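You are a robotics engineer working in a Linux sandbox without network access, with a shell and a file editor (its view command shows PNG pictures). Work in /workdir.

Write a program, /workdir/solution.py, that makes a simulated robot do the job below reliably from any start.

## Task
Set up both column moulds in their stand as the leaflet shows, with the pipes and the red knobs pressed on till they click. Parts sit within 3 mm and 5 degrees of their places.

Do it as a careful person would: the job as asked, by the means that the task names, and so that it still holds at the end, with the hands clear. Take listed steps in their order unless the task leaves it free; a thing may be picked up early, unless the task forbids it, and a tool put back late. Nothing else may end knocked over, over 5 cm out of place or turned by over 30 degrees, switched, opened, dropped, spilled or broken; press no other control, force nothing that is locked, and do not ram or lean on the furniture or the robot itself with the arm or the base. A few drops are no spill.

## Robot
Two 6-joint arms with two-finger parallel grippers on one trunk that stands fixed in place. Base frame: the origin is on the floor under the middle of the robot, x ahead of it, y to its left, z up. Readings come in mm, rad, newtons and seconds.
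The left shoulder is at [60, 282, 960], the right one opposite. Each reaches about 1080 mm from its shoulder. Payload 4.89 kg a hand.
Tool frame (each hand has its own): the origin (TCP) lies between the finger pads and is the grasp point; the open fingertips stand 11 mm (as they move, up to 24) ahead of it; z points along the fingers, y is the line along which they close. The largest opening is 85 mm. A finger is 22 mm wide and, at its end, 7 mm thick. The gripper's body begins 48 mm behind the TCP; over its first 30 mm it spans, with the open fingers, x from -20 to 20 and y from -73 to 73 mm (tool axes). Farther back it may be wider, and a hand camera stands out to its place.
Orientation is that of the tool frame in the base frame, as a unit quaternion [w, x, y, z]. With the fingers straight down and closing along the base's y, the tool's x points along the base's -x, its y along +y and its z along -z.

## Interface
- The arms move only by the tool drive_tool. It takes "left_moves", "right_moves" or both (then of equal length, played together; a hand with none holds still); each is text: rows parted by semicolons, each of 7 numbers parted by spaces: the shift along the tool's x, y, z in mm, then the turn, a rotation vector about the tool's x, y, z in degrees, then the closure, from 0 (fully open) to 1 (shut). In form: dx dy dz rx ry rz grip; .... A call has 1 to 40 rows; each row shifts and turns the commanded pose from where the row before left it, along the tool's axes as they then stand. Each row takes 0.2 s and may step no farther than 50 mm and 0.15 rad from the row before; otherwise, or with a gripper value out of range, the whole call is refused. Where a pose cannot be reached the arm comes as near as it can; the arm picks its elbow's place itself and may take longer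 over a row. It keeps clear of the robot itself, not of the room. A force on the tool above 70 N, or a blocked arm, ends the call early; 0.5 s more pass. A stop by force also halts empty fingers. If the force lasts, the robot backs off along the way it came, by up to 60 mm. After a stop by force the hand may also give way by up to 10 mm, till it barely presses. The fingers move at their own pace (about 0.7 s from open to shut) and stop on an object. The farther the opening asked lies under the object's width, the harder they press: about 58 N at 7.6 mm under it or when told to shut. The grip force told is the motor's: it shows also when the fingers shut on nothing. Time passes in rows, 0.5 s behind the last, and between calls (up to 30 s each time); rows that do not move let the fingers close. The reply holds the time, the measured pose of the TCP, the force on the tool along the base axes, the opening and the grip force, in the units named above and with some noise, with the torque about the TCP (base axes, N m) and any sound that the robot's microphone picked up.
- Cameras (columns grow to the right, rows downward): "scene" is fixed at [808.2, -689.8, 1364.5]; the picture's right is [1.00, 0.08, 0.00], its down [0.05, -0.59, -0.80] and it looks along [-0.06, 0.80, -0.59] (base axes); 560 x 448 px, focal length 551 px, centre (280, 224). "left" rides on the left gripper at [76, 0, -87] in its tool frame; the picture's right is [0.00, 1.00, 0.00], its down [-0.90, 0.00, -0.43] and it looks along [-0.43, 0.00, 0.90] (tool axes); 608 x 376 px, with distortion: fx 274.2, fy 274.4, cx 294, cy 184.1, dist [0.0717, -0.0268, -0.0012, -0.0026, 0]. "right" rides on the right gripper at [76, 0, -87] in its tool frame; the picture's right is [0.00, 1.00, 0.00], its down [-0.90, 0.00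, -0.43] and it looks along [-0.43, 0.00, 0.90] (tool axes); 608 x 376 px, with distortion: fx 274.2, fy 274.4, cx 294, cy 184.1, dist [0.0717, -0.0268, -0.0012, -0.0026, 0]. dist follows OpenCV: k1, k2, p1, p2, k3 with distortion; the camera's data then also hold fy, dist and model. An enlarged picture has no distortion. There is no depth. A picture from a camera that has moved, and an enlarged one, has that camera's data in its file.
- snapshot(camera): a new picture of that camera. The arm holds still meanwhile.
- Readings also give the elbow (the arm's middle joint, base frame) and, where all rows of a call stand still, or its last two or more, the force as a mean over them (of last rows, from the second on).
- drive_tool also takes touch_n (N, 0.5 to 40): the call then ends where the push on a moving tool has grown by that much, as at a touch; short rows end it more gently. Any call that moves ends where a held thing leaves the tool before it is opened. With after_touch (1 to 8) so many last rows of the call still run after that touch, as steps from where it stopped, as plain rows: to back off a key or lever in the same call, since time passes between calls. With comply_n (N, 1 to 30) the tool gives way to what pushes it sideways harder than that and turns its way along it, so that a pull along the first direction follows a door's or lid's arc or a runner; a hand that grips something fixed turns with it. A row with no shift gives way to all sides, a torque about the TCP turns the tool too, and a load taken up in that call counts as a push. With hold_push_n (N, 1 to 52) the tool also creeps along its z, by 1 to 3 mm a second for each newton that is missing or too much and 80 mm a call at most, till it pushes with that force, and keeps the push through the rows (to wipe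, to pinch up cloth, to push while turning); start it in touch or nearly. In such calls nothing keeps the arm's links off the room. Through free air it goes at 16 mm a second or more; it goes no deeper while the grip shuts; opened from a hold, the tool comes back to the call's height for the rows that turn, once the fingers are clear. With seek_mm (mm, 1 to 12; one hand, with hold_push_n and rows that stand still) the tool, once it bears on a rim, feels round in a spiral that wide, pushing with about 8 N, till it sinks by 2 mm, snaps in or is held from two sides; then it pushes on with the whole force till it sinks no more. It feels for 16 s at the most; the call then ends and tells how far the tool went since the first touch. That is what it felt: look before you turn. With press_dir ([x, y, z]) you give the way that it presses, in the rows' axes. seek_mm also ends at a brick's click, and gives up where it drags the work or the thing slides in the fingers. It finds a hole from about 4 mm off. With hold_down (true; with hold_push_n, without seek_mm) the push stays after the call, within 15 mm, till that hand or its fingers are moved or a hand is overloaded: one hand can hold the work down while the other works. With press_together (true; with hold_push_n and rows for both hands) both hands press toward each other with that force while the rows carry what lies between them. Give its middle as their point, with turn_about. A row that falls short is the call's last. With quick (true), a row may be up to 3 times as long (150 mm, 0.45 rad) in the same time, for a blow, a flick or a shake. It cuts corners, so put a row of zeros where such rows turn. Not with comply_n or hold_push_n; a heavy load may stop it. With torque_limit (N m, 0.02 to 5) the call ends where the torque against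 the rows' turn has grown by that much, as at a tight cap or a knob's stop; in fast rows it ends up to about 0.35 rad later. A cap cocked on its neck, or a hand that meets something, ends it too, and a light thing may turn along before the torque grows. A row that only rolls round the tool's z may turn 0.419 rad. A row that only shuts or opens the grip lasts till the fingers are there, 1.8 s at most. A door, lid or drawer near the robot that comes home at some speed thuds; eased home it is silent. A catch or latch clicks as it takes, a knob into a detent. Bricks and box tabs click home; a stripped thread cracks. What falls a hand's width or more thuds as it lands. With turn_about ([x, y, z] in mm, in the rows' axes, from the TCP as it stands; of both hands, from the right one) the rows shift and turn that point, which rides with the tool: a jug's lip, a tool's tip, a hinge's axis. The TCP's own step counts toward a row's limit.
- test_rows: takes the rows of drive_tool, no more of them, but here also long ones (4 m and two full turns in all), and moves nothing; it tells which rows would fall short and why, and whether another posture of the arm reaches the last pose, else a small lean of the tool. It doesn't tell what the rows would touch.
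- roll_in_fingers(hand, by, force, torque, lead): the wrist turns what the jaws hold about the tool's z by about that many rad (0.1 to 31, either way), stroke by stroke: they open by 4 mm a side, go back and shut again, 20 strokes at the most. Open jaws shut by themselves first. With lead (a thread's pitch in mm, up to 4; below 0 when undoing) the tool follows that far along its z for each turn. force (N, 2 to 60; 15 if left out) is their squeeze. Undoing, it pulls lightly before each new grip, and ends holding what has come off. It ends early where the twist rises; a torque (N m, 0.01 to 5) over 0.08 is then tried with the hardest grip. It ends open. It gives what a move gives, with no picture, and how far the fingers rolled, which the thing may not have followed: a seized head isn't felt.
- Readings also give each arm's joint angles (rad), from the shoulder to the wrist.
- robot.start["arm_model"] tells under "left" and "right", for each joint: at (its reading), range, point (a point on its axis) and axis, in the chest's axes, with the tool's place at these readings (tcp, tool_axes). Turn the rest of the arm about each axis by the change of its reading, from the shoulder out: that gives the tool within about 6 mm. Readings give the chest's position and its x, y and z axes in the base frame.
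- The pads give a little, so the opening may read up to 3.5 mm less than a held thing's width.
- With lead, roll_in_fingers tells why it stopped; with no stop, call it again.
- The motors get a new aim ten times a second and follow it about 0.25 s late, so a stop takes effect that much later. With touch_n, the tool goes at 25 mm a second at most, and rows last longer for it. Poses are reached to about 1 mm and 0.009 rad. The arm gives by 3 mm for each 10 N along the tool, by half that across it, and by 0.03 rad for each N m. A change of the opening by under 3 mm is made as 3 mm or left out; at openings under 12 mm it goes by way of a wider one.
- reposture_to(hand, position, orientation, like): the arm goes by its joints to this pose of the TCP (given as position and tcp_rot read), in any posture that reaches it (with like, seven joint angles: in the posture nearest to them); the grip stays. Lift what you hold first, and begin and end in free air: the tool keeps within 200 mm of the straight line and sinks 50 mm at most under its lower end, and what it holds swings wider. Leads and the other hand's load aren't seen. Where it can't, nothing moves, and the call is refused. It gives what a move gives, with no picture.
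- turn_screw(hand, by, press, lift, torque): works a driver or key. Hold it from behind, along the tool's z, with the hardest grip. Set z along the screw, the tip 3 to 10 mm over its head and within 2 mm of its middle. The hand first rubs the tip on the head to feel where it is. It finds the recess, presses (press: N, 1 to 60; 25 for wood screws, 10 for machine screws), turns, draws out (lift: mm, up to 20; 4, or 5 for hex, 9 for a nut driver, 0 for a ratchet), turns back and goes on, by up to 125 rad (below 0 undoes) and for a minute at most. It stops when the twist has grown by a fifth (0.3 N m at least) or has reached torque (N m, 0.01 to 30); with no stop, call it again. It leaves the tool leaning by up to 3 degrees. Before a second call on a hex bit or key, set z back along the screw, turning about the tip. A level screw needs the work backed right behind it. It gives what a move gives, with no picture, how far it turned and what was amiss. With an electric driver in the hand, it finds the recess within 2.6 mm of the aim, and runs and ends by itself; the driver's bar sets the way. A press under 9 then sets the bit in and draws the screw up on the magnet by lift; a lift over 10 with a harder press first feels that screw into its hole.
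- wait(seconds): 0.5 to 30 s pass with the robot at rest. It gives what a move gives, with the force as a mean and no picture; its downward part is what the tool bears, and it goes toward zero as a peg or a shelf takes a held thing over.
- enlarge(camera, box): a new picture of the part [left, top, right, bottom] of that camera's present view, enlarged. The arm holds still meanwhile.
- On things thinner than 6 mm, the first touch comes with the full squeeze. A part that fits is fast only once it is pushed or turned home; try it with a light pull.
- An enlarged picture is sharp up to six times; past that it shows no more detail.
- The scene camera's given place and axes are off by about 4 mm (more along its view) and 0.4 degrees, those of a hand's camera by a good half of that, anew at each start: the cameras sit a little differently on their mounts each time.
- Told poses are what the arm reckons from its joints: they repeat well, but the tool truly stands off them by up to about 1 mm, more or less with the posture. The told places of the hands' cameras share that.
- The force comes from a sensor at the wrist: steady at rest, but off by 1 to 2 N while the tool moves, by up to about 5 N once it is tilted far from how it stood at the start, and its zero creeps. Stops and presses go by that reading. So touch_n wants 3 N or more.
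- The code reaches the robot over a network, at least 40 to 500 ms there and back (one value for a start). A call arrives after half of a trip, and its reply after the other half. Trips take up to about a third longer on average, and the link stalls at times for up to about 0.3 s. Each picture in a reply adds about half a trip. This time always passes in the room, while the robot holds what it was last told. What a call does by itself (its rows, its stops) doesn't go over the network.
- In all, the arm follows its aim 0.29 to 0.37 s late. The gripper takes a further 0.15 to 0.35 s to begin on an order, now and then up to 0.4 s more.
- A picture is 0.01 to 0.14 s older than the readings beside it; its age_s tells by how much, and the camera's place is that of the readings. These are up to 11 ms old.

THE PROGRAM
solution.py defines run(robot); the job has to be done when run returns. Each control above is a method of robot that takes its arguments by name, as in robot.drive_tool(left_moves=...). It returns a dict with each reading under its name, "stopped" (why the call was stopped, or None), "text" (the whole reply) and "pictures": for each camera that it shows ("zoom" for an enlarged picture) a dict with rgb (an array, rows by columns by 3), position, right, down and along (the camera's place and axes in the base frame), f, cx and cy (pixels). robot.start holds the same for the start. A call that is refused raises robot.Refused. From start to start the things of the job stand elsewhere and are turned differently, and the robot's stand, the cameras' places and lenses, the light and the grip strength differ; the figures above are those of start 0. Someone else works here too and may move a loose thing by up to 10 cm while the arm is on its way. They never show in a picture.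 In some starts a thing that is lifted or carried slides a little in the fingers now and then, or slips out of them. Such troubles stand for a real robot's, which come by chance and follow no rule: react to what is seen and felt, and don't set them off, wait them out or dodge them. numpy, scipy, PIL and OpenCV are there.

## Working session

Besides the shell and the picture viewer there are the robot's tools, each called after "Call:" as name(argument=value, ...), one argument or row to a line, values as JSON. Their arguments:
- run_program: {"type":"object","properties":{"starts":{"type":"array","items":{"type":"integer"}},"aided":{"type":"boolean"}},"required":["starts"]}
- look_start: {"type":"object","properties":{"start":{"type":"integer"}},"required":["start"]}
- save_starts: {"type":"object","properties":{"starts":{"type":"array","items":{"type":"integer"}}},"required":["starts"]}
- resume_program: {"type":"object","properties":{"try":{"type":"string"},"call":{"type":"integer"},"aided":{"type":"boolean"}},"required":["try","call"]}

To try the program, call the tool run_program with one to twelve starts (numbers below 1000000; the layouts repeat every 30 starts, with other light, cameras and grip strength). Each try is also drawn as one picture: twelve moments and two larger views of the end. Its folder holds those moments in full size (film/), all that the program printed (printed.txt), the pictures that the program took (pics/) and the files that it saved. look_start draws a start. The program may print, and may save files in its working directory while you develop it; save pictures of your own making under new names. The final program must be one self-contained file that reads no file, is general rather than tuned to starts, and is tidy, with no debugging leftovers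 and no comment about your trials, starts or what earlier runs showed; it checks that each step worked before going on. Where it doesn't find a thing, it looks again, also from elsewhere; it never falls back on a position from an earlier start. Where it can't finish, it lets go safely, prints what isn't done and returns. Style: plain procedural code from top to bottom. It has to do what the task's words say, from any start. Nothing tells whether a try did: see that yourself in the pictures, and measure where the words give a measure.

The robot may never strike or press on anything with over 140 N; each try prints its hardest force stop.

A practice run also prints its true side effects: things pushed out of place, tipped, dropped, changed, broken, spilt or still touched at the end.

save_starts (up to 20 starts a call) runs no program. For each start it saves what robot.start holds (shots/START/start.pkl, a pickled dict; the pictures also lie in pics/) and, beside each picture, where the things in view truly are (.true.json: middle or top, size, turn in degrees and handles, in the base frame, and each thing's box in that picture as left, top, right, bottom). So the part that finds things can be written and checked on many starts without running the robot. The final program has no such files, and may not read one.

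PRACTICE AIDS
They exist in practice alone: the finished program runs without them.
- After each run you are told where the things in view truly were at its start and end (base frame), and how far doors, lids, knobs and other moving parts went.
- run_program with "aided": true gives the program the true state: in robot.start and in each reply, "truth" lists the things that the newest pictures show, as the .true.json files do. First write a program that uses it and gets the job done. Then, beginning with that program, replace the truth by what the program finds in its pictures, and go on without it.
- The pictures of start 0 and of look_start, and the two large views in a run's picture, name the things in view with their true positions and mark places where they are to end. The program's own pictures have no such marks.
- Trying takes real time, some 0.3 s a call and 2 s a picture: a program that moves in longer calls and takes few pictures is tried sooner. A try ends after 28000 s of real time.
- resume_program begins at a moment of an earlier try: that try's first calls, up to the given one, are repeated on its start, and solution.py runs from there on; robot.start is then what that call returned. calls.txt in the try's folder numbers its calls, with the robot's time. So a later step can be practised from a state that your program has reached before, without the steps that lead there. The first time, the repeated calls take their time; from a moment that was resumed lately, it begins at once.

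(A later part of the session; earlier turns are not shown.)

```bash
cd /workdir; cat src/c_vision.py
```

```text
# ---------------------------------------------------------------- pictures

def make_view(hand, picture):
    axes = np.array([picture["right"], picture["down"], picture["along"]], float)
    return {"hand": hand, "rgb": np.asarray(picture["rgb"], np.float32), "at": np.array(picture["position"], float),
            "axes": Rotation.from_matrix(axes).as_matrix(), "f": picture["f"],
            "centre": np.array([picture["cx"], picture["cy"]]), "tool": tool(hand), "opening": opening(hand)}


def look(hand, point, radius):
    """An enlarged view from the hand's camera that shows so many mm above and below a point."""
    lens = state["robot"].start["pictures"][hand]
    height, width = lens["rgb"].shape[:2]
    x, y, z = CAMERA_AXES @ (to_local(tool(hand), point) - CAMERA_AT)
    scale = lens["f"] / max(z, 40.0)
    half = np.array([width / height, 1.0]) * np.clip(radius * scale, height / 12, height / 2)
    middle = np.clip([lens["cx"] + x * scale, lens["cy"] + y * scale], half, [width, height] - half)
    box = [int(round(edge)) for edge in (*(middle - half), *(middle + half))]
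    return make_view(hand, note(state["robot"].enlarge(camera=hand, box=box))["pictures"]["zoom"])


def camera(view):
    """The camera's place and axes, corrected for how it really sits on the hand."""
    mount = state["mount"][view["hand"]]
    return view["at"] + mount[:3] @ view["axes"], turn(mount[3:]) @ view["axes"]


def project(view, points):
    eye, axes = camera(view)
    local = (points - eye) @ axes.T
    depth = np.maximum(local[..., 2], 1e-3)
    return view["centre"] + view["f"] * local[..., :2] / depth[..., None], depth


def tints(rgb):
    logs = np.log(cv2.GaussianBlur(rgb, (0, 0), 0.7) + 20)
    return logs[..., 0] - logs[..., 2], logs[..., 1] - (logs[..., 0] + logs[..., 2]) / 2


def colour_cast(views):
    """How much too warm a camera's pictures are, judged by the blue mat."""
    warm = np.concatenate([tints(view["rgb"])[0][view["rgb"].max(2) < 235] for view in views])
    return float(np.median(warm[warm < -0.1]) + 0.30) if np.mean(warm < -0.1) > 0.05 else 0.0


def likeness(view, kind):
    """How much each pixel looks like a kind of thing, from 0 to 1. Glare between yellow pixels counts as lid."""
    if kind not in view:
        warm, green = tints(view["rgb"])
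        bright = cv2.GaussianBlur(view["rgb"].mean(2), (0, 0), 0.7)
        warm = warm - state["cast"][view["hand"]] * ramp(bright, 255, 230) * ramp(bright, 0, 60)
        clipped = ramp(cv2.GaussianBlur(view["rgb"][..., 0], (0, 0), 0.7), 235, 252)
        plain = ramp(np.abs(green - 0.02) - 0.06 * clipped, 0.13, 0.08)
        grey = plain * ramp(np.abs(warm), 0.17, 0.08)
        view[kind] = {
            "mat": lambda: plain * ramp(warm, -0.06, -0.15),
            "wood": lambda: plain * ramp(warm, 0.08, 0.2),
            "stand": lambda: plain * ramp(warm, 0.12, 0.32),
            "cup": lambda: np.maximum(grey * ramp(bright, 190, 130), ramp(bright, 35, 20)),
            "pipe": lambda: grey * ramp(bright, 30, 110),
            "leaflet": lambda: grey * ramp(bright, 80, 140),
            "rod": lambda: ramp(green, -0.06, -0.2) * ramp(warm + green, 0.0, -0.12),
            "lid": lambda: ramp(green - 0.06 * warm - 0.1 * clipped, 0.05, 0.12) * ramp(warm, 0.05, 0.15),
            "knob": lambda: ramp(green, -0.03, -0.1) * ramp(warm + green, 0.0, 0.1),
        }[kind]().astype(np.float32)
        if kind == "lid":
            size = int(view["f"] / 60) * 2 + 1
            closed = cv2.morphologyEx(view[kind], cv2.MORPH_CLOSE, cv2.getStructuringElement(cv2.MORPH_ELLIPSE, (size, size)))
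            view[kind] = np.maximum(view[kind], closed * clipped)
    return view[kind]


def slab(start, way, low, high):
    """Where rays enter and leave the space between two parallel planes, as shares of their length."""
    way = np.where(np.abs(way) < 1e-9, 1e-9, way)
    a, b = (low - start) / way, (high - start) / way
    return np.minimum(a, b), np.maximum(a, b)


def behind_part(kind, pose, points, eye):
    start = to_local(pose, points)
    way = to_local(pose, eye) - start
    a, b = (way[:, :2] ** 2).sum(1) + 1e-9, (way[:, :2] * start[:, :2]).sum(1)
    covered = np.zeros(len(points), bool)
    for radius, low, high in CORES[kind]:
        square = b ** 2 - a * ((start[:, :2] ** 2).sum(1) - (radius - 0.3) ** 2)
        root = np.sqrt(np.maximum(square, 0))
        enter, leave = slab(start[:, 2], way[:, 2], low + 0.2, high - 0.2)
        covered |= np.maximum(np.maximum(enter, (-b - root) / a), 0) < np.minimum(np.minimum(leave, (-b + root) / a), 1)
    return covered


def leaflet_face(pose):
    rotation = pose[1] @ turn([0, -np.radians(LEAFLET_SLOPE), 0])
    return pose[0] + LEAFLET_HALF[0] * rotation[:, 0], rotation


def behind_hand_or_leaflet(view, points):
    eye = camera(view)[0]
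    boxes = gripper_boxes(view["opening"])[:9]
    start = to_local(view["tool"], eye)
    way = (to_local(view["tool"], points) - start)[:, None]
    enter, leave = slab(start, way, boxes[:, 0] - [2, 0, 2], boxes[:, 1] + [2, 0, 2])
    covered = (np.maximum(enter.max(2), 0) < np.minimum(leave.min(2), 1)).any(1)
    if state["leaflet"] is not None:
        face, half = leaflet_face(state["leaflet"]), np.array([*LEAFLET_HALF, 0]) + [5, 5, 2]
        start = to_local(face, eye)
        enter, leave = slab(start, to_local(face, points) - start, -half, half)
        covered |= np.maximum(enter.max(1), 0) < np.minimum(leave.min(1), 1)
    return covered


def in_sight(view, points, margin=4):
    pixels, depth = project(view, points)
    size = np.array(view["rgb"].shape[1::-1])
    return (pixels >= margin).all(1) & (pixels < size - margin).all(1) & (depth > 20) & ~behind_hand_or_leaflet(view, points)


# ---------------------------------------------------------------- outlines and their fit

def part_outline(kind, pose, eye):
    """A round part's edges as seen from an eye: points, tangents, outward ways, which are silhouette."""
    local_eye = to_local(pose, eye)
    frame = pose[0], pose[1] @ spin(heading_of(local_eye))
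    away, above = np.hypot(*local_eye[:2]) + 1e-6, local_eye[2]
    profile = np.array(PROFILE[kind], float)
    normals = unit(np.diff(profile, axis=0)[:, ::-1] * [1, -1])
    pieces = []

    def add(points, tangents, outward, silhouette):
        pieces.append(np.column_stack(np.broadcast_arrays(*points.T, *tangents.T, *outward.T, silhouette)))

    for k in range(1, len(profile) - 1):
        (radius, height), before, after = profile[k], normals[k - 1], normals[k]
        if before[0] * after[1] - before[1] * after[0] > 0:
            ring = circle(1.0, int(np.clip(radius * 2.4, 24, 60)))
            facing = [n[0] * (away * ring[:, 0] - radius) + n[1] * (above - height) > 0 for n in (before, after)]
            rim = facing[0] != facing[1]
            shown = rim | (facing[0] & (before @ after < 0.5))
            hidden_face = np.where(facing[0][:, None], after, before)
            outward = ring * hidden_face[:, :1] + UP * hidden_face[:, 1:]
            add((radius * ring + height * UP)[shown], np.cross(UP, ring)[shown], outward[shown], rim[shown])
        if after[0] > 0.1 and abs(limb := (radius + after[1] / after[0] * (height - above)) / away) < 1:
            run = profile[k + 1] - profile[k]
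            count = int(np.hypot(*run) / 3)
            spots = profile[k] + np.outer((np.arange(count) + 0.5) / max(count, 1), run)
            for side in (1, -1):
                way = np.array([limb, side * np.sqrt(1 - limb ** 2), 0])
                add(spots[:, :1] * way + spots[:, 1:] * UP, run[0] * way + run[1] * UP, way, True)
    outer = sum(len(piece) for piece in pieces)
    for radius, height, steepness in RINGS[kind]:
        if (above - height) / steepness > away:
            ring = circle(1.0, int(np.clip(radius * 2.4, 20, 60)))
            if steepness > 0 and height < LENGTH[kind]:
                share = (LENGTH[kind] - height) / (above - height)
                ring = ring[apart((1 - share) * radius * ring, [-share * away, 0, 0]) < RINGS[kind][0][0] - 2.5]
            add(radius * ring + height * UP, np.cross(UP, ring), ring, False)
    table = np.vstack(pieces)
    points, tangents, outward = to_base(frame, table[:, :3]), table[:, 3:6] @ frame[1].T, table[:, 6:9] @ frame[1].T
    shown = ~behind_part(kind, pose, points, eye) | (np.arange(len(table)) >= outer)
    beside = points + unit(outward - unit(points - eye) * (outward * unit(points - eye)).sum(1, keepdims=True))
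    silhouette = (table[:, 9] > 0) & ~behind_part(kind, pose, beside, 2 * beside - eye)
    return points[shown], tangents[shown], outward[shown], silhouette[shown]


def flat_outline(kind, pose):
    """The same for the stand's top with its holes, and for the leaflet's face."""
    points, outward, half = [], [], STAND_HALF
    if kind == "stand":
        points += [circle(HOLE_RADIUS, 60) + [side * HOLE_APART / 2, 0, 0] for side in (1, -1)]
        outward += [-circle(1.0, 60)] * 2
    else:
        pose, half = leaflet_face(pose), LEAFLET_HALF
    for way in circle(1.0, 4):
        points.append((way + np.outer(np.linspace(-0.9, 0.9, 20), np.cross(UP, way))) * [*half, 0])
        outward.append(np.tile(way, (20, 1)))
    outward = np.vstack(outward) @ pose[1].T
    return to_base(pose, np.vstack(points)), np.cross(pose[1][:, 2], outward), outward, np.ones(len(outward), bool)


def edge_lines(kind, pose, view, reach, covers):
    """Short lines across a thing's expected edges, and the picture's colours along them."""
    eye, axes = camera(view)
    points, tangents, outward, silhouette = part_outline(kind, pose, eye) if kind in ORDER else flat_outline(kind, pose)
    shown = in_sight(view, points) & (points[:, 2] > state["table"] - 12)
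    for cover in covers:
        shown &= ~behind_part(*cover, points, eye)
    if not shown.any():
        return None
    points, silhouette = points[shown], silhouette[shown]
    across = unit(np.cross(tangents[shown], points - eye))
    across *= np.where((across * outward[shown]).sum(1) < 0, -1, 1)[:, None]
    pixel = np.linalg.norm(points - eye, axis=1).mean() / view["f"]
    step = max(reach, 5 * pixel) / SAMPLES
    offsets = step * np.arange(-SAMPLES, SAMPLES + 1)
    grid = project(view, points[:, None] + offsets[:, None] * across[:, None])[0].astype(np.float32)
    colours, like = (cv2.remap(image, grid[..., 0], grid[..., 1], cv2.INTER_LINEAR, borderMode=cv2.BORDER_REPLICATE)
                     for image in (view["rgb"], likeness(view, kind)))
    if kind == "rod":
        silhouette = silhouette & (to_local(pose, points)[:, 2] < 3.1)
    return {"points": points, "across": across, "silhouette": silhouette, "colours": colours, "like": like,
            "step": np.full(len(points), step), "pixel": np.full(len(points), pixel)}


def gather_lines(kind, pose, views, reach, covers=()):
    found = [lines for view in views if (lines := edge_lines(kind, pose, view, reach, covers))]
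    return {key: np.concatenate([lines[key] for lines in found]) for key in found[0]} if found else None


def responses(lines):
    """Along each line: how much the thing's colour ends there, and how sharply any colour changes."""
    like, colours = lines["like"], lines["colours"]
    ends = -cv2.filter2D(like, -1, np.sign(np.arange(-4, 5, dtype=np.float32))[None] / 4, borderType=cv2.BORDER_REPLICATE)
    change = cv2.filter2D(colours, -1, np.array([[-1, -1.5, 0, 1.5, 1]], np.float32) / 2.5, borderType=cv2.BORDER_REPLICATE)
    change = np.linalg.norm(change, axis=2) / (colours.mean((1, 2)) + 40)[:, None]
    return ends * lines["silhouette"][:, None], change


def nearest_edges(lines, expected, width):
    """For each line the place in mm and the strength, 0 to 1, of the edge that fits best."""
    ends, change = responses(lines)
    left, middle, right = change[:, :-2], change[:, 1:-1], change[:, 2:]
    peak = (middle >= left) & (middle > right)
    finer = np.where(peak, (left - right) / np.minimum(2 * (left + right - 2 * middle), -1e-9), 0)
    places = (np.arange(1 - SAMPLES, SAMPLES) + finer) * lines["step"][:, None]
    strength = peak * middle ** 2 / (middle ** 2 + 0.12 ** 2) * ramp(middle / (change.max(1, keepdims=True) + 1e-9), 0.1, 0.5)
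    strength *= ramp(ends[:, 1:-1], -0.6, -0.1)
    best = (strength * np.exp(-0.5 * ((places - expected[:, None]) / width[:, None]) ** 2)).argmax(1)
    rows = np.arange(len(best))
    return places[rows, best], strength[rows, best]


def middle_of(kind, pose):
    return to_base(pose, UP * LENGTH.get(kind, 0) / 2)


def moved(kind, pose, change):
    middle, rotation = middle_of(kind, pose), turn(change[3:])
    return middle + change[:3] + rotation @ (pose[0] - middle), rotation @ pose[1]


def freedom(shift, degrees, axes=np.eye(3)):
    """How far a pose may be off along and about three axes, as the columns of a 6 x 6 matrix."""
    return np.kron(np.eye(2), axes) * np.concatenate([np.broadcast_to(shift, 3), np.radians(np.broadcast_to(degrees, 3))])


def leverage(kind, pose, lines, spread):
    return np.hstack([lines["across"], np.cross(lines["points"] - middle_of(kind, pose), lines["across"])]) @ spread


def search(kind, pose, views, spread, stages, covers=()):
    """Move a pose, by sampling, to where its outline bounds the thing's colour and lies on edges."""
    total, score = np.zeros(6), -1.0
    for reach in stages:
        now = moved(kind, pose, spread @ total)
        lines = gather_lines(kind, now, views, reach, covers)
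        if lines is None or len(lines["step"]) < 20:
            return pose, -1.0
        lines = {key: value[::1 + len(value) // 260] for key, value in lines.items()}
        ends, change = responses(lines)
        table = ends * min(reach / 8, 1) + 0.5 * change ** 2 / (change ** 2 + 0.25 ** 2)
        table[:, [0, -1]] = 0
        table = (table - 0.15 * ~lines["silhouette"][:, None]) / max(lines["silhouette"].mean(), 0.5)
        lever = leverage(kind, now, lines, spread) / lines["step"][:, None]
        mean = np.zeros(6)
        root = np.linalg.cholesky(np.linalg.inv(np.eye(6) + lever.T @ lever / len(lever) / (0.25 * SAMPLES) ** 2))
        for _ in range(5):
            tries = np.vstack([mean, mean + RANDOM.standard_normal((120, 6)) @ root.T])
            places = np.clip(tries @ lever.T + SAMPLES + 0.5, 0, 2 * SAMPLES).astype(int)
            scores = table[np.arange(len(table)), places].mean(1) - 0.008 * ((total + tries) ** 2).sum(1)
            elite = tries[np.argsort(-scores)[:15]]
            mean, score = elite.mean(0), scores.max()
            root = np.linalg.cholesky(0.7 * np.cov(elite.T) + 0.3 * root @ root.T + 1e-10 * np.eye(6))
        total = total + mean
    return moved(kind, pose, spread @ total), float(score)


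def polish(kind, pose, views, spread, covers=()):
    """Least squares on the edges next to a pose's outline. Also gives the share of it that lies on edges."""
    total, support = np.zeros(6), 0.0
    for width in (2.0, 1.2, 0.8):
        now = moved(kind, pose, spread @ total)
< truncated lines 284-305 >
def ground_map(views, kind, height, middle, half, cell):
    """A kind's likeness on a level plane (rows along y), and how many eyes see each cell."""
    count = int(2 * half / cell) + 1
    corner = np.array([middle[0] - half, middle[1] - half, height])
    total, seen, eyes = np.zeros((count, count), np.float32), np.zeros((count, count), np.float32), {}
    for view in views:
        eye, axes = camera(view)
        lens = np.array([[view["f"], 0, view["centre"][0]], [0, view["f"], view["centre"][1]], [0, 0, 1]])
        warp = lens @ axes @ np.column_stack([[cell, 0, 0], [0, cell, 0], corner - eye])
        if view.get("masked") is not state["leaflet"] or "open" not in view:
            rows, columns = np.mgrid[3:view["rgb"].shape[0]:6, 3:view["rgb"].shape[1]:6]
            rays = np.stack([columns, rows, 0 * rows + 1], -1).reshape(-1, 3) @ np.linalg.inv(lens).T @ axes
            ends = eye + rays * ((state["table"] - eye[2]) / np.minimum(rays[:, 2], -1e-3))[:, None]
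            free = ~behind_hand_or_leaflet(view, ends) & (unit(rays)[:, 2] < -0.4)
            free = cv2.erode(free.reshape(rows.shape).astype(np.float32), np.ones((3, 3)))
            view["open"], view["masked"] = cv2.resize(free, view["rgb"].shape[1::-1]), state["leaflet"]
        like, free = (cv2.warpPerspective(image, warp, (count, count), flags=cv2.INTER_LINEAR | cv2.WARP_INVERSE_MAP)
                      for image in (likeness(view, kind), view["open"]))
        total, seen = total + like * free, seen + free
        key = tuple(np.round(eye / 20))
        eyes[key] = np.maximum(eyes.get(key, 0), free)
    return total / np.maximum(seen, 1e-3), sum(eyes.values()), corner


def matches(views, kind, height, middle, half, cell, shape, size, headings, count):
    """The places and headings where a shape (+1 inside, -1 round it) fits a kind's ground map best."""
    like, eyes, corner = ground_map(views, kind, height, middle, half, cell)
    known = (eyes > 0.5).astype(np.float32)
    y, x = np.mgrid[-size:size + cell:cell, -size:size + cell:cell]
    best, best_heading = np.full(like.shape, -1.0), np.zeros(like.shape)
    for heading in headings:
        c, s = np.cos(np.radians(heading)), np.sin(np.radians(heading))
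        signs, score = shape(c * x + s * y, c * y - s * x), 0
        for sign in (1, -1):
            kernel = (signs == sign) / np.sum(signs == sign)
            score = score + sign * cv2.filter2D(like * known, -1, kernel) / np.maximum(cv2.filter2D(known, -1, kernel), 0.7)
        best_heading[score > best] = heading
        best = np.maximum(best, score)
    best[eyes < 1.5] = -1
    found = []
    for _ in range(count):
        row, column = np.unravel_index(best.argmax(), best.shape)
        found.append((corner + [column * cell, row * cell, 0], best_heading[row, column], best[row, column]))
        cv2.circle(best, (int(column), int(row)), int(24 / cell), -1.0, -1)
    return found


def oblong(x, y, half_x, half_y, band):
    return 2 * ((abs(x) < half_x) & (abs(y) < half_y)) - 1 * ((abs(x) < half_x + band) & (abs(y) < half_y + band))


def stand_shape(x, y):
    return np.where(np.hypot(abs(x) - HOLE_APART / 2, y) < HOLE_RADIUS, -1, oblong(x, y, *STAND_HALF, 8))


def leaflet_shape(x, y):
    return oblong(x - 25, y, 25, LEAFLET_HALF[1], 22) * (x < 50) * ((x < 25) | (abs(y) < LEAFLET_HALF[1]))


def find_stand(views, middle, half):
    best, best_support = None, 0.45
    for place, heading, score in matches(views, "stand", state["table"] + STAND_TOP, middle, half, 3, stand_shape, 123,
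                                         range(0, 180, 5), 3):
        pose, support = fit("stand", (place, spin(heading)), views, freedom([8, 8, 8], [0, 0, 4]), 8)
        if score > 0.4 and support > best_support:
            best, best_support = pose, support
    return best


def find_leaflet(views):
    """The middle of the leaflet's lower edge, with x toward its back; it faces the stand."""
    stand, spread = state["stand"][0], freedom([12, 12, 1], [0, 0, 3])
    found = matches(views, "leaflet", state["table"], stand, 520, 4, leaflet_shape, 240, range(-90, 91, 3), 60)
    guesses = [(place, spin(heading)) for place, heading, score in found if score > 0.3]
    fits = [search("leaflet", pose, views, spread, (36, 20, 10)) for pose in guesses if to_local(pose, stand)[0] < -50]
    pose, score = max(fits, key=lambda found: found[1], default=(None, 0.0))
    if score < 0.25:
        return None
    fits = [search("leaflet", (to_base(pose, [0, aside, 0]), pose[1]), views, spread, (20, 10)) for aside in (-40, -20, 0, 20, 40)]
    return max(fits, key=lambda found: found[1])[0]


def find_board(views, near):
    """The pose of the board that lies under or right beside a point."""
    found = matches(views, "wood", state["table"] + BOARD, near, 300, 2,
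                    lambda x, y: oblong(x, y, BOARD_HALF, BOARD_HALF, 14), 164, range(0, 90, 2), 40)
    return next(((place, spin(heading)) for place, heading, score in found if score > 0.3 and apart(place, near) < 150), None)


def calibrate(hand, far, near):
    """Adjust the camera's mount and the stand's pose till views from several sides agree. False if they don't."""
    start, numbers = at_height(state["stand"], state["table"] + STAND_TOP), np.zeros(9)
    spread = np.array([2.5, 2.5, 2.5, 0.005, 0.005, 0.005, 20, 20, 0.2])

    def apply(values):
        values = values * spread
        state["mount"][hand] = values[:6]
        return start[0] + [*values[6:8], 0], turn(UP * values[8]) @ start[1]

    sightings = []
    for view in far + near:
        pose, support = fit("stand", state["stand"], [view], freedom(4, [0.5, 0.5, 2]), 7)
        lines = gather_lines("stand", pose, [view], 2.5)
        if support > 0.4:
            places, strength = nearest_edges(lines, 0 * lines["step"], 0 * lines["step"] + 0.6)
            good = (strength > 0.5) & (abs(places) < 0.8)
            points, across = lines["points"][good], lines["across"][good]
            seen = project(view, points + places[good, None] * across)[0]
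            normal = unit(project(view, points + across)[0] - project(view, points)[0])
            sightings.append((view, to_local(pose, points), seen, normal * lines["pixel"][good, None]))

    def misfits(values):
        pose = apply(values)
        return [((project(view, to_base(pose, points))[0] - seen) * normal).sum(1) for view, points, seen, normal in sightings]

    if sum(sighting[0] is view for sighting in sightings for view in near) < 3:
        return False
    numbers = least_squares(lambda values: np.concatenate([1.5 * values] + misfits(values)), numbers).x
    state["stand"] = apply(numbers)
    return np.median([np.abs(errors).mean() for errors in misfits(numbers)]) < 0.7


def lowest(kind, pose):
    profile, axis = np.array(PROFILE[kind]), pose[1][:, 2]
    return pose[0][2] + np.min(profile[:, 1] * axis[2] - profile[:, 0] * np.hypot(*axis[:2]))


def resting(kind, place, axis, floor):
    """A part on a floor with its middle, or a rod with its disc, over a place."""
    pose = level(place - axis * (0 if kind == "rod" else LENGTH[kind] / 2)), swing(UP, axis)
    return at_height(pose, floor - lowest(kind, pose))


def attitudes(kind, heading):
    """The ways a part's axis may point when it is at rest."""
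    if kind == "pipe":
        return [UP if heading is None else spin(heading)[:, 0]]
    slopes = {"rod": [-0.12], "knob": [0.1, -0.7, 0.8]}.get(kind, [0.0])
    return [UP] + [-UP] * (kind != "rod") + [unit(way + slope * UP) for way in circle(1.0, 12) for slope in slopes]


def seeds(kind, views, middle, half, floor):
    """Guesses at parts of a kind: place, heading (of a lying pipe) and score."""
    radius = RADIUS[kind]
    height = floor + {"rod": 4, "pipe": 45}.get(kind, LENGTH[kind] / 2)
    found = [(place, None, score) for place, _, score in matches(
        views, kind, height, middle, half, 2, lambda x, y: 2 * (np.hypot(x, y) < radius) - 1 * (np.hypot(x, y) < radius + 16),
        radius + 17 - (radius + 17) % 2, [0], 4)]
    if kind == "pipe":
        found += matches(views, kind, floor + radius, middle, half, 3, lambda x, y: oblong(x, y, 55, 25, 12), 78,
                         range(0, 180, 10), 4)
    return [seed for seed in found if seed[2] > {"rod": 0.1, "lid": 0.15}.get(kind, 0.25)]


def merit(kind, pose, views, covers=()):
    """About 1 where a pose's outline bounds the part's colour and lies on edges, under 0.4 where not."""
    wide, close = (gather_lines(kind, pose, views, reach, covers) for reach in (8, 2.5))
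    if wide is None or wide["silhouette"].sum() < 12:
        return 0.0
    outer, noise = wide["silhouette"], np.maximum(close["pixel"], 0.3 if kind == "knob" else 0.45)
    places, strength = nearest_edges(close, 0 * noise, noise)
    on_edge = strength * np.exp(-0.5 * (places / noise) ** 2)
    inner = np.sum(on_edge[~outer] - (0.5 if kind == "knob" else 0.3)) / max(outer.sum(), np.sum(~outer))
    return float(0.5 * responses(wide)[0][outer, SAMPLES].mean() + 0.5 * on_edge[outer].mean() + 0.4 * inner)


def shaft_shown(disc, ways, views):
    """For directions from a rod's disc: how clearly, from 0 to 1, all views show a thin bar there."""
    points, scores = disc + ways[:, None] * np.linspace(35, 145, 12)[:, None], []
    for view in views:
        sight = disc - camera(view)[0]
        image = cv2.GaussianBlur(np.log(view["rgb"] + 20), (0, 0), max(view["f"] / np.linalg.norm(sight), 0.6))
        across = unit(np.cross(ways, sight))[:, None]
        grids = [project(view, points + aside * across)[0].astype(np.float32) for aside in (-6, 0, 6)]
        left, middle, right = (cv2.remap(image, grid, None, cv2.INTER_LINEAR) for grid in grids)
        step = np.minimum(*(np.linalg.norm(middle - side, axis=2) for side in (left, right)))
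        scores.append(ramp(step - np.linalg.norm(left - right, axis=2) / 2, 0, 0.25).mean(1))
    return (np.min(scores, 0) + np.mean(scores, 0)) / 2


def shaft_way(disc, views):
    """The likeliest direction of a rod's shaft, out of many spread evenly round its disc."""
    count = np.arange(24000)
    rising = 1 - 1.45 * (count + 0.5) / len(count)
    around = np.pi * (3 - np.sqrt(5)) * count
    ways = np.column_stack([np.sqrt(1 - rising ** 2) * np.cos(around), np.sqrt(1 - rising ** 2) * np.sin(around), rising])
    ways = ways[disc[2] + ways[:, 2] * LENGTH["rod"] > state["table"] - 4]
    return ways[shaft_shown(disc, ways, views).argmax()]


def turned_over(kind, pose, views, covers=()):
    """The fit of a part that fills the same room the other way up: (merit, pose)."""
    _, low, high = CORES[kind][-1]
    pose = fit(kind, (to_base(pose, (low + high) * UP), pose[1] * [1, -1, -1]), views, freedom(2, 4), 2, covers)[0]
    return merit(kind, pose, views, covers), pose


def best_attitude(kind, views, place, heading, floor):
    """The best of several guesses at one part, fitted: (merit, pose)."""
    covers = [cover for cover in fitted_parts() if cover[0] != kind and apart(cover[1][0], place) < 200]
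    guesses = [resting(kind, place, axis, floor) for axis in attitudes(kind, heading)]
    spread = freedom([8, 8, 6], [4, 4, 12] if kind == "pipe" and heading is None else 12)
    rough = [search(kind, pose, views, spread, (14, 10), covers) for pose in (guesses[:1] if kind == "knob" else guesses)]
    best = max(rough, key=lambda found: found[1])[0]
    if kind == "knob":
        starts = [shifted(pose, middle_of(kind, best) - middle_of(kind, pose)) for pose in guesses]
    elif kind == "rod":
        disc, way = to_base(best, 2 * UP), shaft_way(to_base(best, 2 * UP), views)
        starts = [rough[0][0], best, (disc - 2 * way, swing(UP, way))]
    else:
        starts = [pose for pose, _ in rough[:2] + sorted(rough[2:], key=lambda found: -found[1])[:3]]
    plumbed = [moved(kind, pose, np.array([0, 0, 0, *rotvec(swing(pose[1][:, 2], UP * pose[1][2, 2]))]))
               for pose in starts if abs(pose[1][2, 2]) > 0.95]
    fits = [(-1.0, best)]
    for poses, spread, bonus in ((starts, freedom(2, 15) if kind == "knob" else spread, 0.0), (plumbed, freedom(5, 0.3), 0.02)):
        for pose in poses:
            pose = fit(kind, pose, views, spread, 2 if kind == "knob" else 4, covers)[0]
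            if lowest(kind, pose) > state["table"] - 5 and abs(lowest(kind, pose) - floor) < 26:
                shaft = shaft_shown(to_base(pose, 2 * UP), pose[1].T[2:], views)[0] - 0.4 if kind == "rod" else 0.0
                fits.append((merit(kind, pose, views, covers) + bonus + 0.03 * (pose[1][2, 2] > 0.8) + 0.4 * shaft, pose))
    best = max(fits, key=lambda found: found[0])
    if kind in ("cup", "lid") and best[0] > SURE[kind] - 0.1:
        for lean in circle(0.35, 6):
            pose = fit(kind, moved(kind, best[1], np.array([0, 0, 0, *lean])), views, freedom(3, 10), 2, covers)[0]
            fits.append((merit(kind, pose, views, covers), pose))
        best = max(fits, key=lambda found: found[0])
        return max(best, turned_over(kind, best[1], views, covers), key=lambda found: found[0])
    return best


def overlapping(kind, a, b):
    along = np.outer(np.linspace(0.1, 0.9, 9), UP * LENGTH[kind])
    gaps = np.linalg.norm(to_base(a, along)[:, None] - to_base(b, along), axis=2)
    return gaps.min() < (1.5 * RADIUS[kind] if kind != "rod" else 6) or np.linalg.norm(a[0] - b[0]) < RADIUS[kind]


def sunk(kind, pose):
    """Whether a pose lies in the stand's wood or under the floor of its holes, where no part can be."""
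    middle = to_local(state["stand"], middle_of(kind, pose))
    in_hole = any(apart(pose[0], hole(column)) < 20 for column in (0, 1))
    return (abs(middle[:2]) < STAND_HALF).all() and middle[2] < -3 or in_hole and lowest(kind, pose) < state["table"] + 5


def find_parts(kind, views, middle, half, floors=None):
    """The poses of the loose parts of a kind that the views show at about the floors' heights, the surest first."""
    found = []
    for floor in floors or [state["table"] + BOARD / 2]:
        for place, heading, _ in seeds(kind, views, middle, half, floor):
            sharpest = {}
            for view in sorted(views, key=lambda view: np.linalg.norm(view["at"] - place) / view["f"]):
                if in_sight(view, place + circle(RADIUS[kind], 6)).mean() > 0.8:
                    sharpest.setdefault(tuple(np.round(view["at"] / 20)), view)
            if len(sharpest) > 1:
                found.append(best_attitude(kind, list(sharpest.values())[:3], place, heading, floor))
    parts, fitted = [], [pose for other, pose in fitted_parts() if other == kind]
    for value, pose in sorted(found, key=lambda part: -part[0]):
        beside = [other for other in fitted if abs((middle_of(kind, other) - middle_of(kind, pose))[2]) < 0.7 * LENGTH[kind]]
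        if value > SURE[kind] and not sunk(kind, pose) and not any(overlapping(kind, pose, other) for other in parts + beside):
            parts.append(pose)
    return parts
```

```bash
cd /workdir; cat src/d_plan.py; cat lg.py; cat t31.py; cat build.sh; head -60 runs/038_start26/trace.txt
```

```text
# ---------------------------------------------------------------- what stands where

def hole(column):
    return to_base(state["stand"], [(column - 0.5) * HOLE_APART, 0, 0])


def seat(kind, column):
    return hole(column) + SEAT[kind] * UP, np.eye(3)


def fitted(kind, column):
    """A part in a mould is kept in the stand's frame, since it moves with the stand."""
    return chained(state["stand"], state["fitted"][kind, column])


def fitted_parts(but=None):
    return [(kind, fitted(kind, column)) for kind, column in state["fitted"] if (kind, column) != but]


def lacking(kind):
    """The moulds that have no such part yet, the farther one first."""
    return [column for column in sorted((0, 1), key=lambda column: -hole(column)[0]) if (kind, column) not in state["fitted"]]


def part_cloud(kind, slack=0.0):
    rings = []
    for low, high in zip(PROFILE[kind], PROFILE[kind][1:]):
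        count = int(np.hypot(*np.subtract(high, low)) / 6) + 1
        for radius, height in np.linspace(low, high, count, endpoint=False):
            rings.append(circle(max(radius - slack, 0), int(radius * 1.2) + 1) + height * UP)
    return np.vstack(rings)


def sheet(corner, first, second, spacing):
    a, b = np.meshgrid(*(np.linspace(0, 1, int(np.linalg.norm(side) / spacing) + 2) for side in (first, second)))
    return corner + np.outer(a, first) + np.outer(b, second)


def obstacles(but=None, slack=0.0):
    """Points on all that the hand must not meet. With slack, loose parts are thinner and bare wood lower."""
    clouds = [state["boards"] - 2 * slack * UP] + [to_base(pose, part_cloud(kind)) for kind, pose in fitted_parts()]
    clouds += [to_base(pose, part_cloud(kind, slack)) for kind in ORDER for pose in state["loose"][kind] if pose is not but]
    if state["stand"] is not None:
        x, y = np.add(STAND_HALF, 5)
        clouds.append(to_base(state["stand"], sheet([-x, -y, -1.5], [2 * x, 0, 0], [0, 2 * y, 0], 6)))
    if state["leaflet"] is not None:
        ridge = 2 * LEAFLET_HALF[0] * (turn([0, -np.radians(LEAFLET_SLOPE), 0])[:, 0]) + 6 * UP
        half = LEAFLET_HALF[1] + 4
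        for foot in (np.array([-4.0, 0, 0]), np.array([LEAFLET_DEPTH + 4, 0, 0])):
            clouds.append(to_base(state["leaflet"], sheet(foot - [0, half, 0], ridge - foot, [0, 2 * half, 0], 10)))
    return np.vstack(clouds)


def blocked(hand, pose, width, cloud, margin, held=None):
    """Whether a tool pose is out of reach, or the arm, the hand or a held (kind, pose) would meet something."""
    arm = posture(hand, pose)
    if arm is None or abs(arm[1]) > ROLL_LIMIT:
        return True
    spheres, boxes = arm[0], gripper_boxes(width)
    ends = to_base(pose, corners(boxes))
    if ends[:2, :, 2].min() < state["table"] + 1.2 or ends[4:, :, 2].min() < state["table"] + BOARD + 6:
        return True
    body = np.vstack([ends.reshape(-1, 3), spheres[:3, :3] - np.outer(spheres[:3, 3], [1, 0, 0])])
    if ((body[:, 0] < TRUNK_FRONT) & (abs(body[:, 1]) < TRUNK_HALF_WIDTH)).any():
        return True
    for *centre, radius in spheres[spheres[:, 2] - spheres[:, 3] < cloud[:, 2].max(initial=state["table"]) + 20]:
        if centre[2] - radius < state["table"] + 20 or (((cloud - centre) ** 2).sum(1) < (radius + 12) ** 2).any():
            return True
    near = to_local(pose, cloud[((cloud - pose[0]) ** 2).sum(1) < 260 ** 2])
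    at_hand = near[(abs(near[:, 0]) < 125) & (abs(near[:, 1]) < 100) & (near[:, 2] < 45)][:, None]
    room = margin + 4.0 * (np.arange(len(boxes)) > 3)[:, None]
    if ((at_hand > boxes[:, 0] - room) & (at_hand < boxes[:, 1] + room)).all(2).any():
        return True
    if held is None:
        return False
    local = to_local(held[1], near)
    return lowest(held[0], chained(pose, held[1])) < state["table"] + BOARD + margin or any(
        ((np.hypot(local[:, 0], local[:, 1]) < radius + margin) & (abs(local[:, 2] - (low + high) / 2) < (high - low) / 2 + margin)).any()
        for radius, low, high in CORES[held[0]])


# ---------------------------------------------------------------- planning

def leg_is_free(hand, a, b, width, cloud, held):
    poses = [a] + steps_between(a, b, 16.0, 0.1)
    if any(blocked(hand, pose, width, cloud, 10.0, held) for pose in poses[1:]):
        return False
    rolls = [arm[1] for pose in poses if (arm := posture(hand, pose))]
    return np.abs(np.diff(rolls)).max(initial=0) < 90


def route(hand, start, goal, width, cloud, held=None):
    """Poses that lead to a goal: straight there, or up, across as low as is free, and down."""
    if leg_is_free(hand, start, goal, width, cloud, held):
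        return [goal]
    rolls = [arm[1] for pose in (start, goal) if (arm := posture(hand, pose))] or [0.0]
    middle = np.maximum((start[0] + goal[0]) / 2, [380, -1000, 0])
    wanted = min((fingers_down(yaw) for yaw in range(0, 360, 15)),
                 key=lambda rotation: abs((posture(hand, (middle, rotation)) or (0, 999))[1] - np.mean(rolls)))
    for height in min(start[0][2], goal[0][2]) + np.array([0, 30, 60, 90, 130, 170, 220, 280, 340]):
        up, down = (at_height(pose, max(height, pose[0][2])) for pose in (start, goal))
        for via in ([], [at_height((middle, wanted), max(up[0][2], down[0][2]))]):
            path = [up] + via + [down]
            if all(leg_is_free(hand, a, b, width, cloud, held) for a, b in zip(path, path[1:])):
                return path + [goal]
    return None


def viewpoints(hand, target, distance, asides, yaw, tilt, covers):
    """Sets of free tool poses, side by side, that see a target past some covers; the nearest to what is asked first."""
    cloud, ahead = obstacles(), heading_of(target - state["shoulder"][hand] * [1, 0.3, 1])
    changes = [(abs(more_yaw) / 30 + abs(more_tilt) / 12 + farther / 40, more_yaw, more_tilt, farther)
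               for more_yaw in range(-150, 181, 30) for more_tilt in (0, 13, -13, 26, -26) for farther in (0, 50, 110, 200)]
    for _, more_yaw, more_tilt, farther in sorted(changes):
        rotation = fingers_down(ahead + yaw + more_yaw, tilt + more_tilt)
        middle = target - rotation @ ((distance + farther) * AIM + CAMERA_AT)
        poses = [(middle + aside * rotation[:, 1], rotation) for aside in asides]
        hidden = (behind_part(*cover, target + circle(8.0, 6), to_base(pose, CAMERA_AT)) for cover in covers for pose in poses)
        if all(points.sum() < 2 for points in hidden) and not any(blocked(hand, pose, FULL_OPENING, cloud, 15.0) for pose in poses):
            yield poses


def grasps(kind, part):
    """Ways to grip a part across its axis, the best first; after setbacks, the order is varied."""
    axis, found = part[1][:, 2], []
    chance = RANDOM.uniform(0, max(state["setbacks"] - 1, 0), 360)
    ends = [(part[0], axis)] + [(to_base(part, LENGTH[kind] * UP), -axis)] * (kind == "pipe")
    for foot, axis in ends:
        frame = foot, spin(heading_of(axis)) @ turn([0, np.radians(angle(axis, UP)), 0])
        for slant in range(-180, 180, 5):
            for around in range(0, 360, 15):
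                rotation = frame[1] @ state["turns"][around, slant]
                lean, sideways = np.degrees(np.arccos(np.clip(-rotation[2, 2], -1, 1))), abs(rotation[2, 1])
                if lean > 56 or sideways > 0.45:
                    continue
                cost = (lean / 25) ** 2 + (slant / 25) ** 2 + 4 * sideways + 2 * max(-rotation[2, 0], 0) + chance[around]
                for rank, (height, reach) in enumerate(GRIPS[kind]):
                    pose = to_base(frame, height * UP) + (reach - tip_lead(WIDTH[kind])) * rotation[:, 2], rotation
                    for hand in HANDS:
                        outward = unit(level(foot - state["shoulder"][hand]))
                        effort = apart(foot, state["shoulder"][hand]) / 150 + 0.5 * rotation[:, 0] @ outward
                        found.append((cost + 1.5 * rank + effort, hand, pose, frame, (hand, slant, rank)))
    return sorted(found, key=lambda grasp: grasp[0])


def wide_enough(hand, kind, pose, cloud, gaps):
    """The widest opening, with one of these gaps at each pad, at which the hand is free in a pose; or None."""
    if not blocked(hand, pose, WIDTH[kind], cloud, 2.0):
        for gap in gaps:
            if not blocked(hand, pose, WIDTH[kind] + 2 * gap, cloud, 2.0):
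                return WIDTH[kind] + 2 * gap
    return None


def placing(hand, kind, held, goal, cloud, hover):
    """The tool's pose and opening for letting a held part go at a goal, turned about the vertical as suits."""
    options = []
    for yaw in range(0, 360, 15):
        part = moved(kind, goal, np.array([0, 0, 0, 0, 0, np.radians(yaw)]))
        pose = chained(part, inverse(held))
        if arm := posture(hand, pose):
            options.append((abs(arm[1]) / 90 + 3 * sideways_share(hand, pose), yaw, pose))
    for gaps in ([9.0], [6.0, 4.0]):
        for _, _, pose in sorted(options, key=lambda option: option[:2]):
            width = wide_enough(hand, kind, pose, cloud, gaps)
            if width and not blocked(hand, shifted(pose, hover * UP), width, cloud, 4.0):
                yield pose, width


def sideways_share(hand, pose):
    """Near 1 where the fingers point across the arm's plane, which is where the wrist locks."""
    return float(pose[1][:, 2] @ np.cross(UP, unit(level(pose[0] - state["shoulder"][hand])))) ** 2


def hover_height(kind):
    """How far over its seat a held part waits, so that the camera sees past it to where it goes."""
    return {"cup": 110.0, "pipe": 70.0, "rod": 160.0, "lid": 150.0, "knob": 62.0}[kind]


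def free_spots(kind, near):
    """Places on the bare mat where a part can be put down, the roomiest and handiest first."""
    spots, chosen = state["mat"], []
    room = cKDTree(level(obstacles())).query(level(spots))[0]
    mat_round = cKDTree(spots).query_ball_point(spots, 40, return_length=True)
    cost = 0.12 * apart(spots, 0.6 * state["stand"][0] + [160, 0, 0]) + 0.08 * apart(spots, near)
    cost += np.maximum(330 - spots[:, 0], 0) - np.minimum(room, 130) - 0.5 * mat_round
    for index in np.argsort(cost):
        if room[index] > max(RADIUS[kind], LENGTH[kind] / 2) + 25 and all(apart(spots[index], spot) > 90 for spot in chosen):
            chosen.append(spots[index])
    return chosen[:6]


def resting_goals(kind, near):
    """Sets of poses in which a part can be put down to be gripped anew: upright, lying, upside down."""
    spots, sets = free_spots(kind, near), []
    for tilt in {"rod": (0, 97), "pipe": (0, 90)}.get(kind, (0, 90, 180)):
        rotation = turn([0, np.radians(tilt), 0])
        goals = [(level(spot - rotation[:, 2] * LENGTH[kind] / 2), rotation) for spot in spots]
        sets.append([at_height(goal, state["table"] + 2 - lowest(kind, goal)) for goal in goals])
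    return sets if spots else []


def can_be_raised(kind, part, cloud):
    """Whether a hand could come at a lying part from the side of its top, so as to stand it up."""
    pose = to_base(part, LENGTH[kind] * UP) + 30 * UP, fingers_down(heading_of(part[1][:, 2]), 45)
    return not all(blocked(hand, pose, FULL_OPENING, cloud, 12.0) for hand in HANDS)


def put_plans(hand, kind, held, goals, hover, cloud):
    """Ways to put a held part at one of some goals with the tool level from side to side and not too slanted."""
    for goal in goals:
        lying = abs(goal[1][2, 2]) < 0.9
        for roll in range(0, 360, 15):
            rolled = goal[0], goal[1] @ spin(roll)
            rotation = rolled[1] @ held[1].T
            if abs(rotation[2, 1]) < 0.14 and -rotation[2, 2] > 0.5:
                for pose, width in placing(hand, kind, held, rolled, cloud, hover):
                    if not lying or can_be_raised(kind, chained(pose, held), cloud):
                        yield pose, width
                if not lying:
                    break


def plans(kind, part, goals, hover, slack):
    """Ways to take a part and bring it to one of some goals, the best first."""
    cloud, puts, own = obstacles(part, slack), {}, part_cloud(kind)
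    for cost, hand, pose, frame, hold in grasps(kind, part):
        held = relative(pose, frame)
        if puts.get(hold, True) is None or not (width := wide_enough(hand, kind, pose, cloud, (9.0, 6.0, 4.0))):
            continue
        if any(blocked(hand, shifted(pose, -back * pose[1][:, 2]), width, cloud, 2.0) for back in (15, 30, APPROACH)):
            continue
        if hold not in puts:
            palm, points = gripper_boxes(WIDTH[kind])[8:], to_base(held, own)[:, None]
            fouls = ((points > palm[:, 0] - 5) & (points < palm[:, 1] + 5)).all(2).any()
            puts[hold] = None if fouls else next(put_plans(hand, kind, held, goals, hover, cloud), None)
        if puts[hold]:
            yield {"cost": cost, "hand": hand, "kind": kind, "part": part, "grasp": pose, "width": width, "held": held,
                   "put": puts[hold][0], "release": puts[hold][1], "hover": hover}
# helpers for logged runs
from off import *
import pickle,glob
def loadlog(run):
    L=pickle.load(open(glob.glob(f'/workdir/runs/{run}/log.pkl')[0],'rb')); state['setbacks']=0
    return L
def pix(v): return v['rgb'] if v['rgb'].ndim==3 else cv2.imdecode(v['rgb'],1)
def lviews(L,ids):
    return [{**L['views'][i],'rgb':pix(L['views'][i]).astype(np.float32)} for i in ids]
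def restore(rec):
    state.update(rec['state'])
def f1(p): return f"{p[0].round(1).tolist()} {p[1][:,2].round(2).tolist()}"
from lg import *
import time
L=loadlog('031_start131'); state.update(L['state'])
state['asked']={h:85 for h in HANDS}
for dx,dy in ((-11,-5),(0,0),(0,10),(8,-14),(-17,-20),(-25,-33),(0,-30),(0,-45)):
    part=resting('knob',to_base(state['stand'],[dx,dy,0]),unit(state['stand'][1]@[1,0.3,0]),state['stand'][0][2])
    state['loose']['knob']=[part]
    t=time.time(); r=sorted(shoves('knob',part),key=lambda s:-s[0])
    print(dx,dy,len(r),f'{time.time()-t:.1f}s',[(round(a),h,p[1][:,2].round(2).tolist(),((q[0]-p[0])@state['stand'][1]).round().tolist()) for a,h,p,q in r[:2]])
# old surveys with covers
for i,F in enumerate(L['finds']):
    if F['kind']=='knob' and F['half']==220 and apart(F['middle'],np.array([461,23,0]))<10:
        restore(F); t=time.time(); r=find_parts('knob',lviews(L,F['views']),F['middle'],F['half'],F['floors'])
        print(i,[f1(p) for p in F['out']],'->',[f1(p) for p in r],f'{time.time()-t:.0f}s')
#!/bin/bash
# build.sh [dbg [DROPS [SEED]]]
cd /workdir
cat src/a_head.py src/b_motion.py src/c_vision.py src/d_plan.py src/e_job.py > solution.py
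[ "$1" = dbg ] && sed "s/^DROPS, SEED, DROP_CHANCE = 0, 0,/DROPS, SEED, DROP_CHANCE = ${2:-0}, ${3:-0},/" src/z_dbg.py >> solution.py
python3 -m py_compile solution.py && python3 -m pyflakes solution.py 2>/dev/null | grep -v redefinition
wc -l solution.py
42  find_stand() -> <[484.7,118.7,759.1] z[0.0,0.0,1.0]> [2s]
42  find_leaflet() -> <[597.4,149.5,743.7] z[0.0,0.0,1.0]> [2s]
      drive left {'touch_n': 5} at [484.8,118.7,789.9] off [0.1,-0.0,16.7] F[-0.6, -0.3, 0.5] op 2.3 stopped in row 11 (left hand): the force on the tool changed
76   touch([484.7,118.7,759.1]) -> left [0s]
101   calibrate(right) -> True [0s]
127   calibrate(left) -> True [0s]
127  gauge() -> True [1s]
127 get_bearings() -> True [19s]
134 survey(pipe,[522.6,364.2,764.8],0) -> [<[539.6,311.2,770.6] z[-0.32,0.95,-0.0]>] [1s]
142 survey(pipe,[281.5,295.2,769.8],0) -> [<[254.4,246.1,778.6] z[0.48,0.88,0.01]>] [1s]
142 teeters(<[254.4,246.1,778.6] z[0.48,0.88,0.01]>) -> True [0s]
148 survey(pipe,[280.5,294.5,779.2],0) -> [<[254.3,246.1,779.1] z[0.48,0.88,0.01]>] [1s]
148 teeters(<[254.3,246.1,779.1] z[0.48,0.88,0.01]>) -> True [0s]
148 choose(pipe,46.00,0.00) -> plan(left pipe c8.2 w68.0 g<[294.7,320.8,785.1] z[-0.33,-0.61,-0.72]> held<[56.6,0.0,63.6] z[-0.71,0.0,-0.71]> put<[336.3,94.9,832.7] z[-0.35,0.61,-0.71]>) [0s]
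      #0 pick pipe [v38] at [255.1,249.1,777.6] d[0.8,3.0,-1.1] a0.3 sup 0.69 merit 0.78
164 pick() -> True [0s]
169  carry() -> True [0s]
      #1 measure_held pipe [v39] at [333.6,99.6,794.0] d[-0.7,0.5,0.4] a0.6 sup 0.88 merit 0.85
      #2 measure_held pipe [v39] at [333.6,99.6,794.0] d[-0.7,0.5,8.3] a0.6 sup 0.88 merit 0.85
      #3 measure_held pipe [v39] at [333.7,99.4,776.9] d[-0.6,0.2,-0.8] a0.7 sup 0.47 merit 0.51
      #4 measure_held pipe [v39] at [333.7,99.4,767.8] d[-0.6,0.1,-1.8] a0.5 sup 0.44 merit 0.48
      #5 measure_held pipe [v39] at [333.5,99.7,762.1] d[-0.7,0.2,0.5] a0.2 sup 0.44 merit 0.49
      #6 measure_held pipe [v39] at [333.4,99.8,751.3] d[-0.7,0.2,-2.3] a0.1 sup 0.42 merit 0.48
169  measure_held() -> True [0s]
      drive left {'touch_n': 4} at [337.8,92.6,829.7] off [0.5,-1.5,7.3] F[0.6, 1.6, -0.4] op 48.7 stopped in row 36 (left hand): the force on the tool changed
182 put_down() -> True [0s]
182 teeters(<[334.2,98.2,745.2] z[0.0,-0.0,1.0]>) -> False [0s]
182 teeters(<[539.6,311.2,770.6] z[-0.32,0.95,-0.0]>) -> False [0s]
182 teeters(<[334.2,98.2,745.2] z[0.0,-0.0,1.0]>) -> False [0s]
182 teeters(<[539.6,311.2,770.6] z[-0.32,0.95,-0.0]>) -> False [0s]
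192  survey(cup,[373.3,304.1,758.1],0) -> [<[370.1,302.7,755.5] z[-0.0,-0.0,1.0]>,<[304.4,435.3,755.2] z[0.0,-0.0,1.0]>] [5s]
192  choose(cup,110.00,0.00) -> plan(left cup c1.7 w76.0 g<[370.0,302.7,789.5] z[0.0,0.0,-1.0]> held<[0.0,0.0,34.1] z[-0.0,-0.0,-1.0]> put<[502.1,70.6,787.8] z[0.0,-0.0,-1.0]>) [0s]
      #7 pick cup [v44] at [369.7,302.8,755.5] d[-0.4,0.1,-0.0] a0.1 sup 0.79 merit 1.08
211  pick() -> True [0s]
217   carry() -> True [0s]
      #8 measure_held cup [v47] at [500.7,70.1,863.0] d[-0.1,-0.2,0.3] a0.2 sup 0.67 merit 0.84
      #9 measure_held cup [v47] at [500.7,70.0,863.0] d[-0.1,-0.2,8.3] a0.3 sup 0.67 merit 0.83
217   measure_held() -> True [0s]
      #10 track_stand stand [v45,v46] at [482.9,119.7,765.7] d[-0.9,0.5,-0.1] a0.0 sup 0.80 merit 0.00
      drive left {'touch_n': 6} at [500.9,71.1,806.4] off [-0.6,-0.1,1.7] F[-0.6, -0.3, 0.8] op 57.5 stopped in row 5 (left hand): the force on the tool changed 
230   carry() -> True [0s]
      #11 measure_held cup [v50] at [501.9,71.2,863.5] d[0.3,-0.2,0.1] a0.3 sup 0.66 merit 0.84
      #12 measure_held cup [v50] at [501.9,71.2,863.5] d[0.3,-0.2,8.1] a0.3 sup 0.66 merit 0.84
230   measure_held() -> True [0s]
      #13 track_stand stand [v48,v49] at [483.1,119.6,765.6] d[0.2,-0.2,-0.0] a0.0 sup 0.80 merit 0.00
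      drive left {'touch_n': 4} at [501.0,71.8,795.5] off [-0.2,0.5,10.9] F[-0.1, -0.8, 0.9] op 57.5 stopped in row 6 (left hand): the force on the tool changed 
248   carry() -> True [0s]
      #14 measure_held cup [v53] at [495.4,73.6,864.0] d[-2.5,0.8,-0.2] a12.5 sup 0.62 merit 0.80
      #15 measure_held cup [v53] at [495.5,73.6,864.0] d[-2.4,0.8,7.8] a12.4 sup 0.62 merit 0.79
248   measure_held() -> True [0s]
      #16 track_stand stand [v51,v52] at [482.7,119.7,765.5] d[-0.4,0.1,-0.1] a0.0 sup 0.84 merit 0.00
      drive left {'touch_n': 4} at [499.3,72.2,798.4] off [-0.8,0.2,13.8] F[-0.9, -0.7, -0.4] op 57.5 stopped in row 7 (left hand): the force on the tool changed 
263   carry() -> True [0s]
      #17 measure_held cup [v56] at [502.7,70.7,863.6] d[0.1,0.3,0.3] a0.2 sup 0.69 merit 0.96
      #18 measure_held cup [v56] at [502.7,70.7,863.6] d[0.1,0.3,8.3] a0.2 sup 0.69 merit 0.96
263   measure_held() -> True [0s]
      #19 track_stand stand [v54,v55] at [481.5,120.4,765.5] d[-1.2,0.8,-0.0] a0.0 sup 0.80 merit 0.00
      drive left {'touch_n': 4} at [496.8,73.6,788.2] off [0.1,0.0,3.9] F[-1.6, -0.8, 0.9] op 57.5 stopped in row 13 (left hand): the force on the tool changed
279  insert() -> True [1s]
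      #20 track_stand stand [v57,v59] at [483.0,119.5,765.4] d[1.5,-0.9,-0.1] a0.0 sup 0.86 merit 0.00
```

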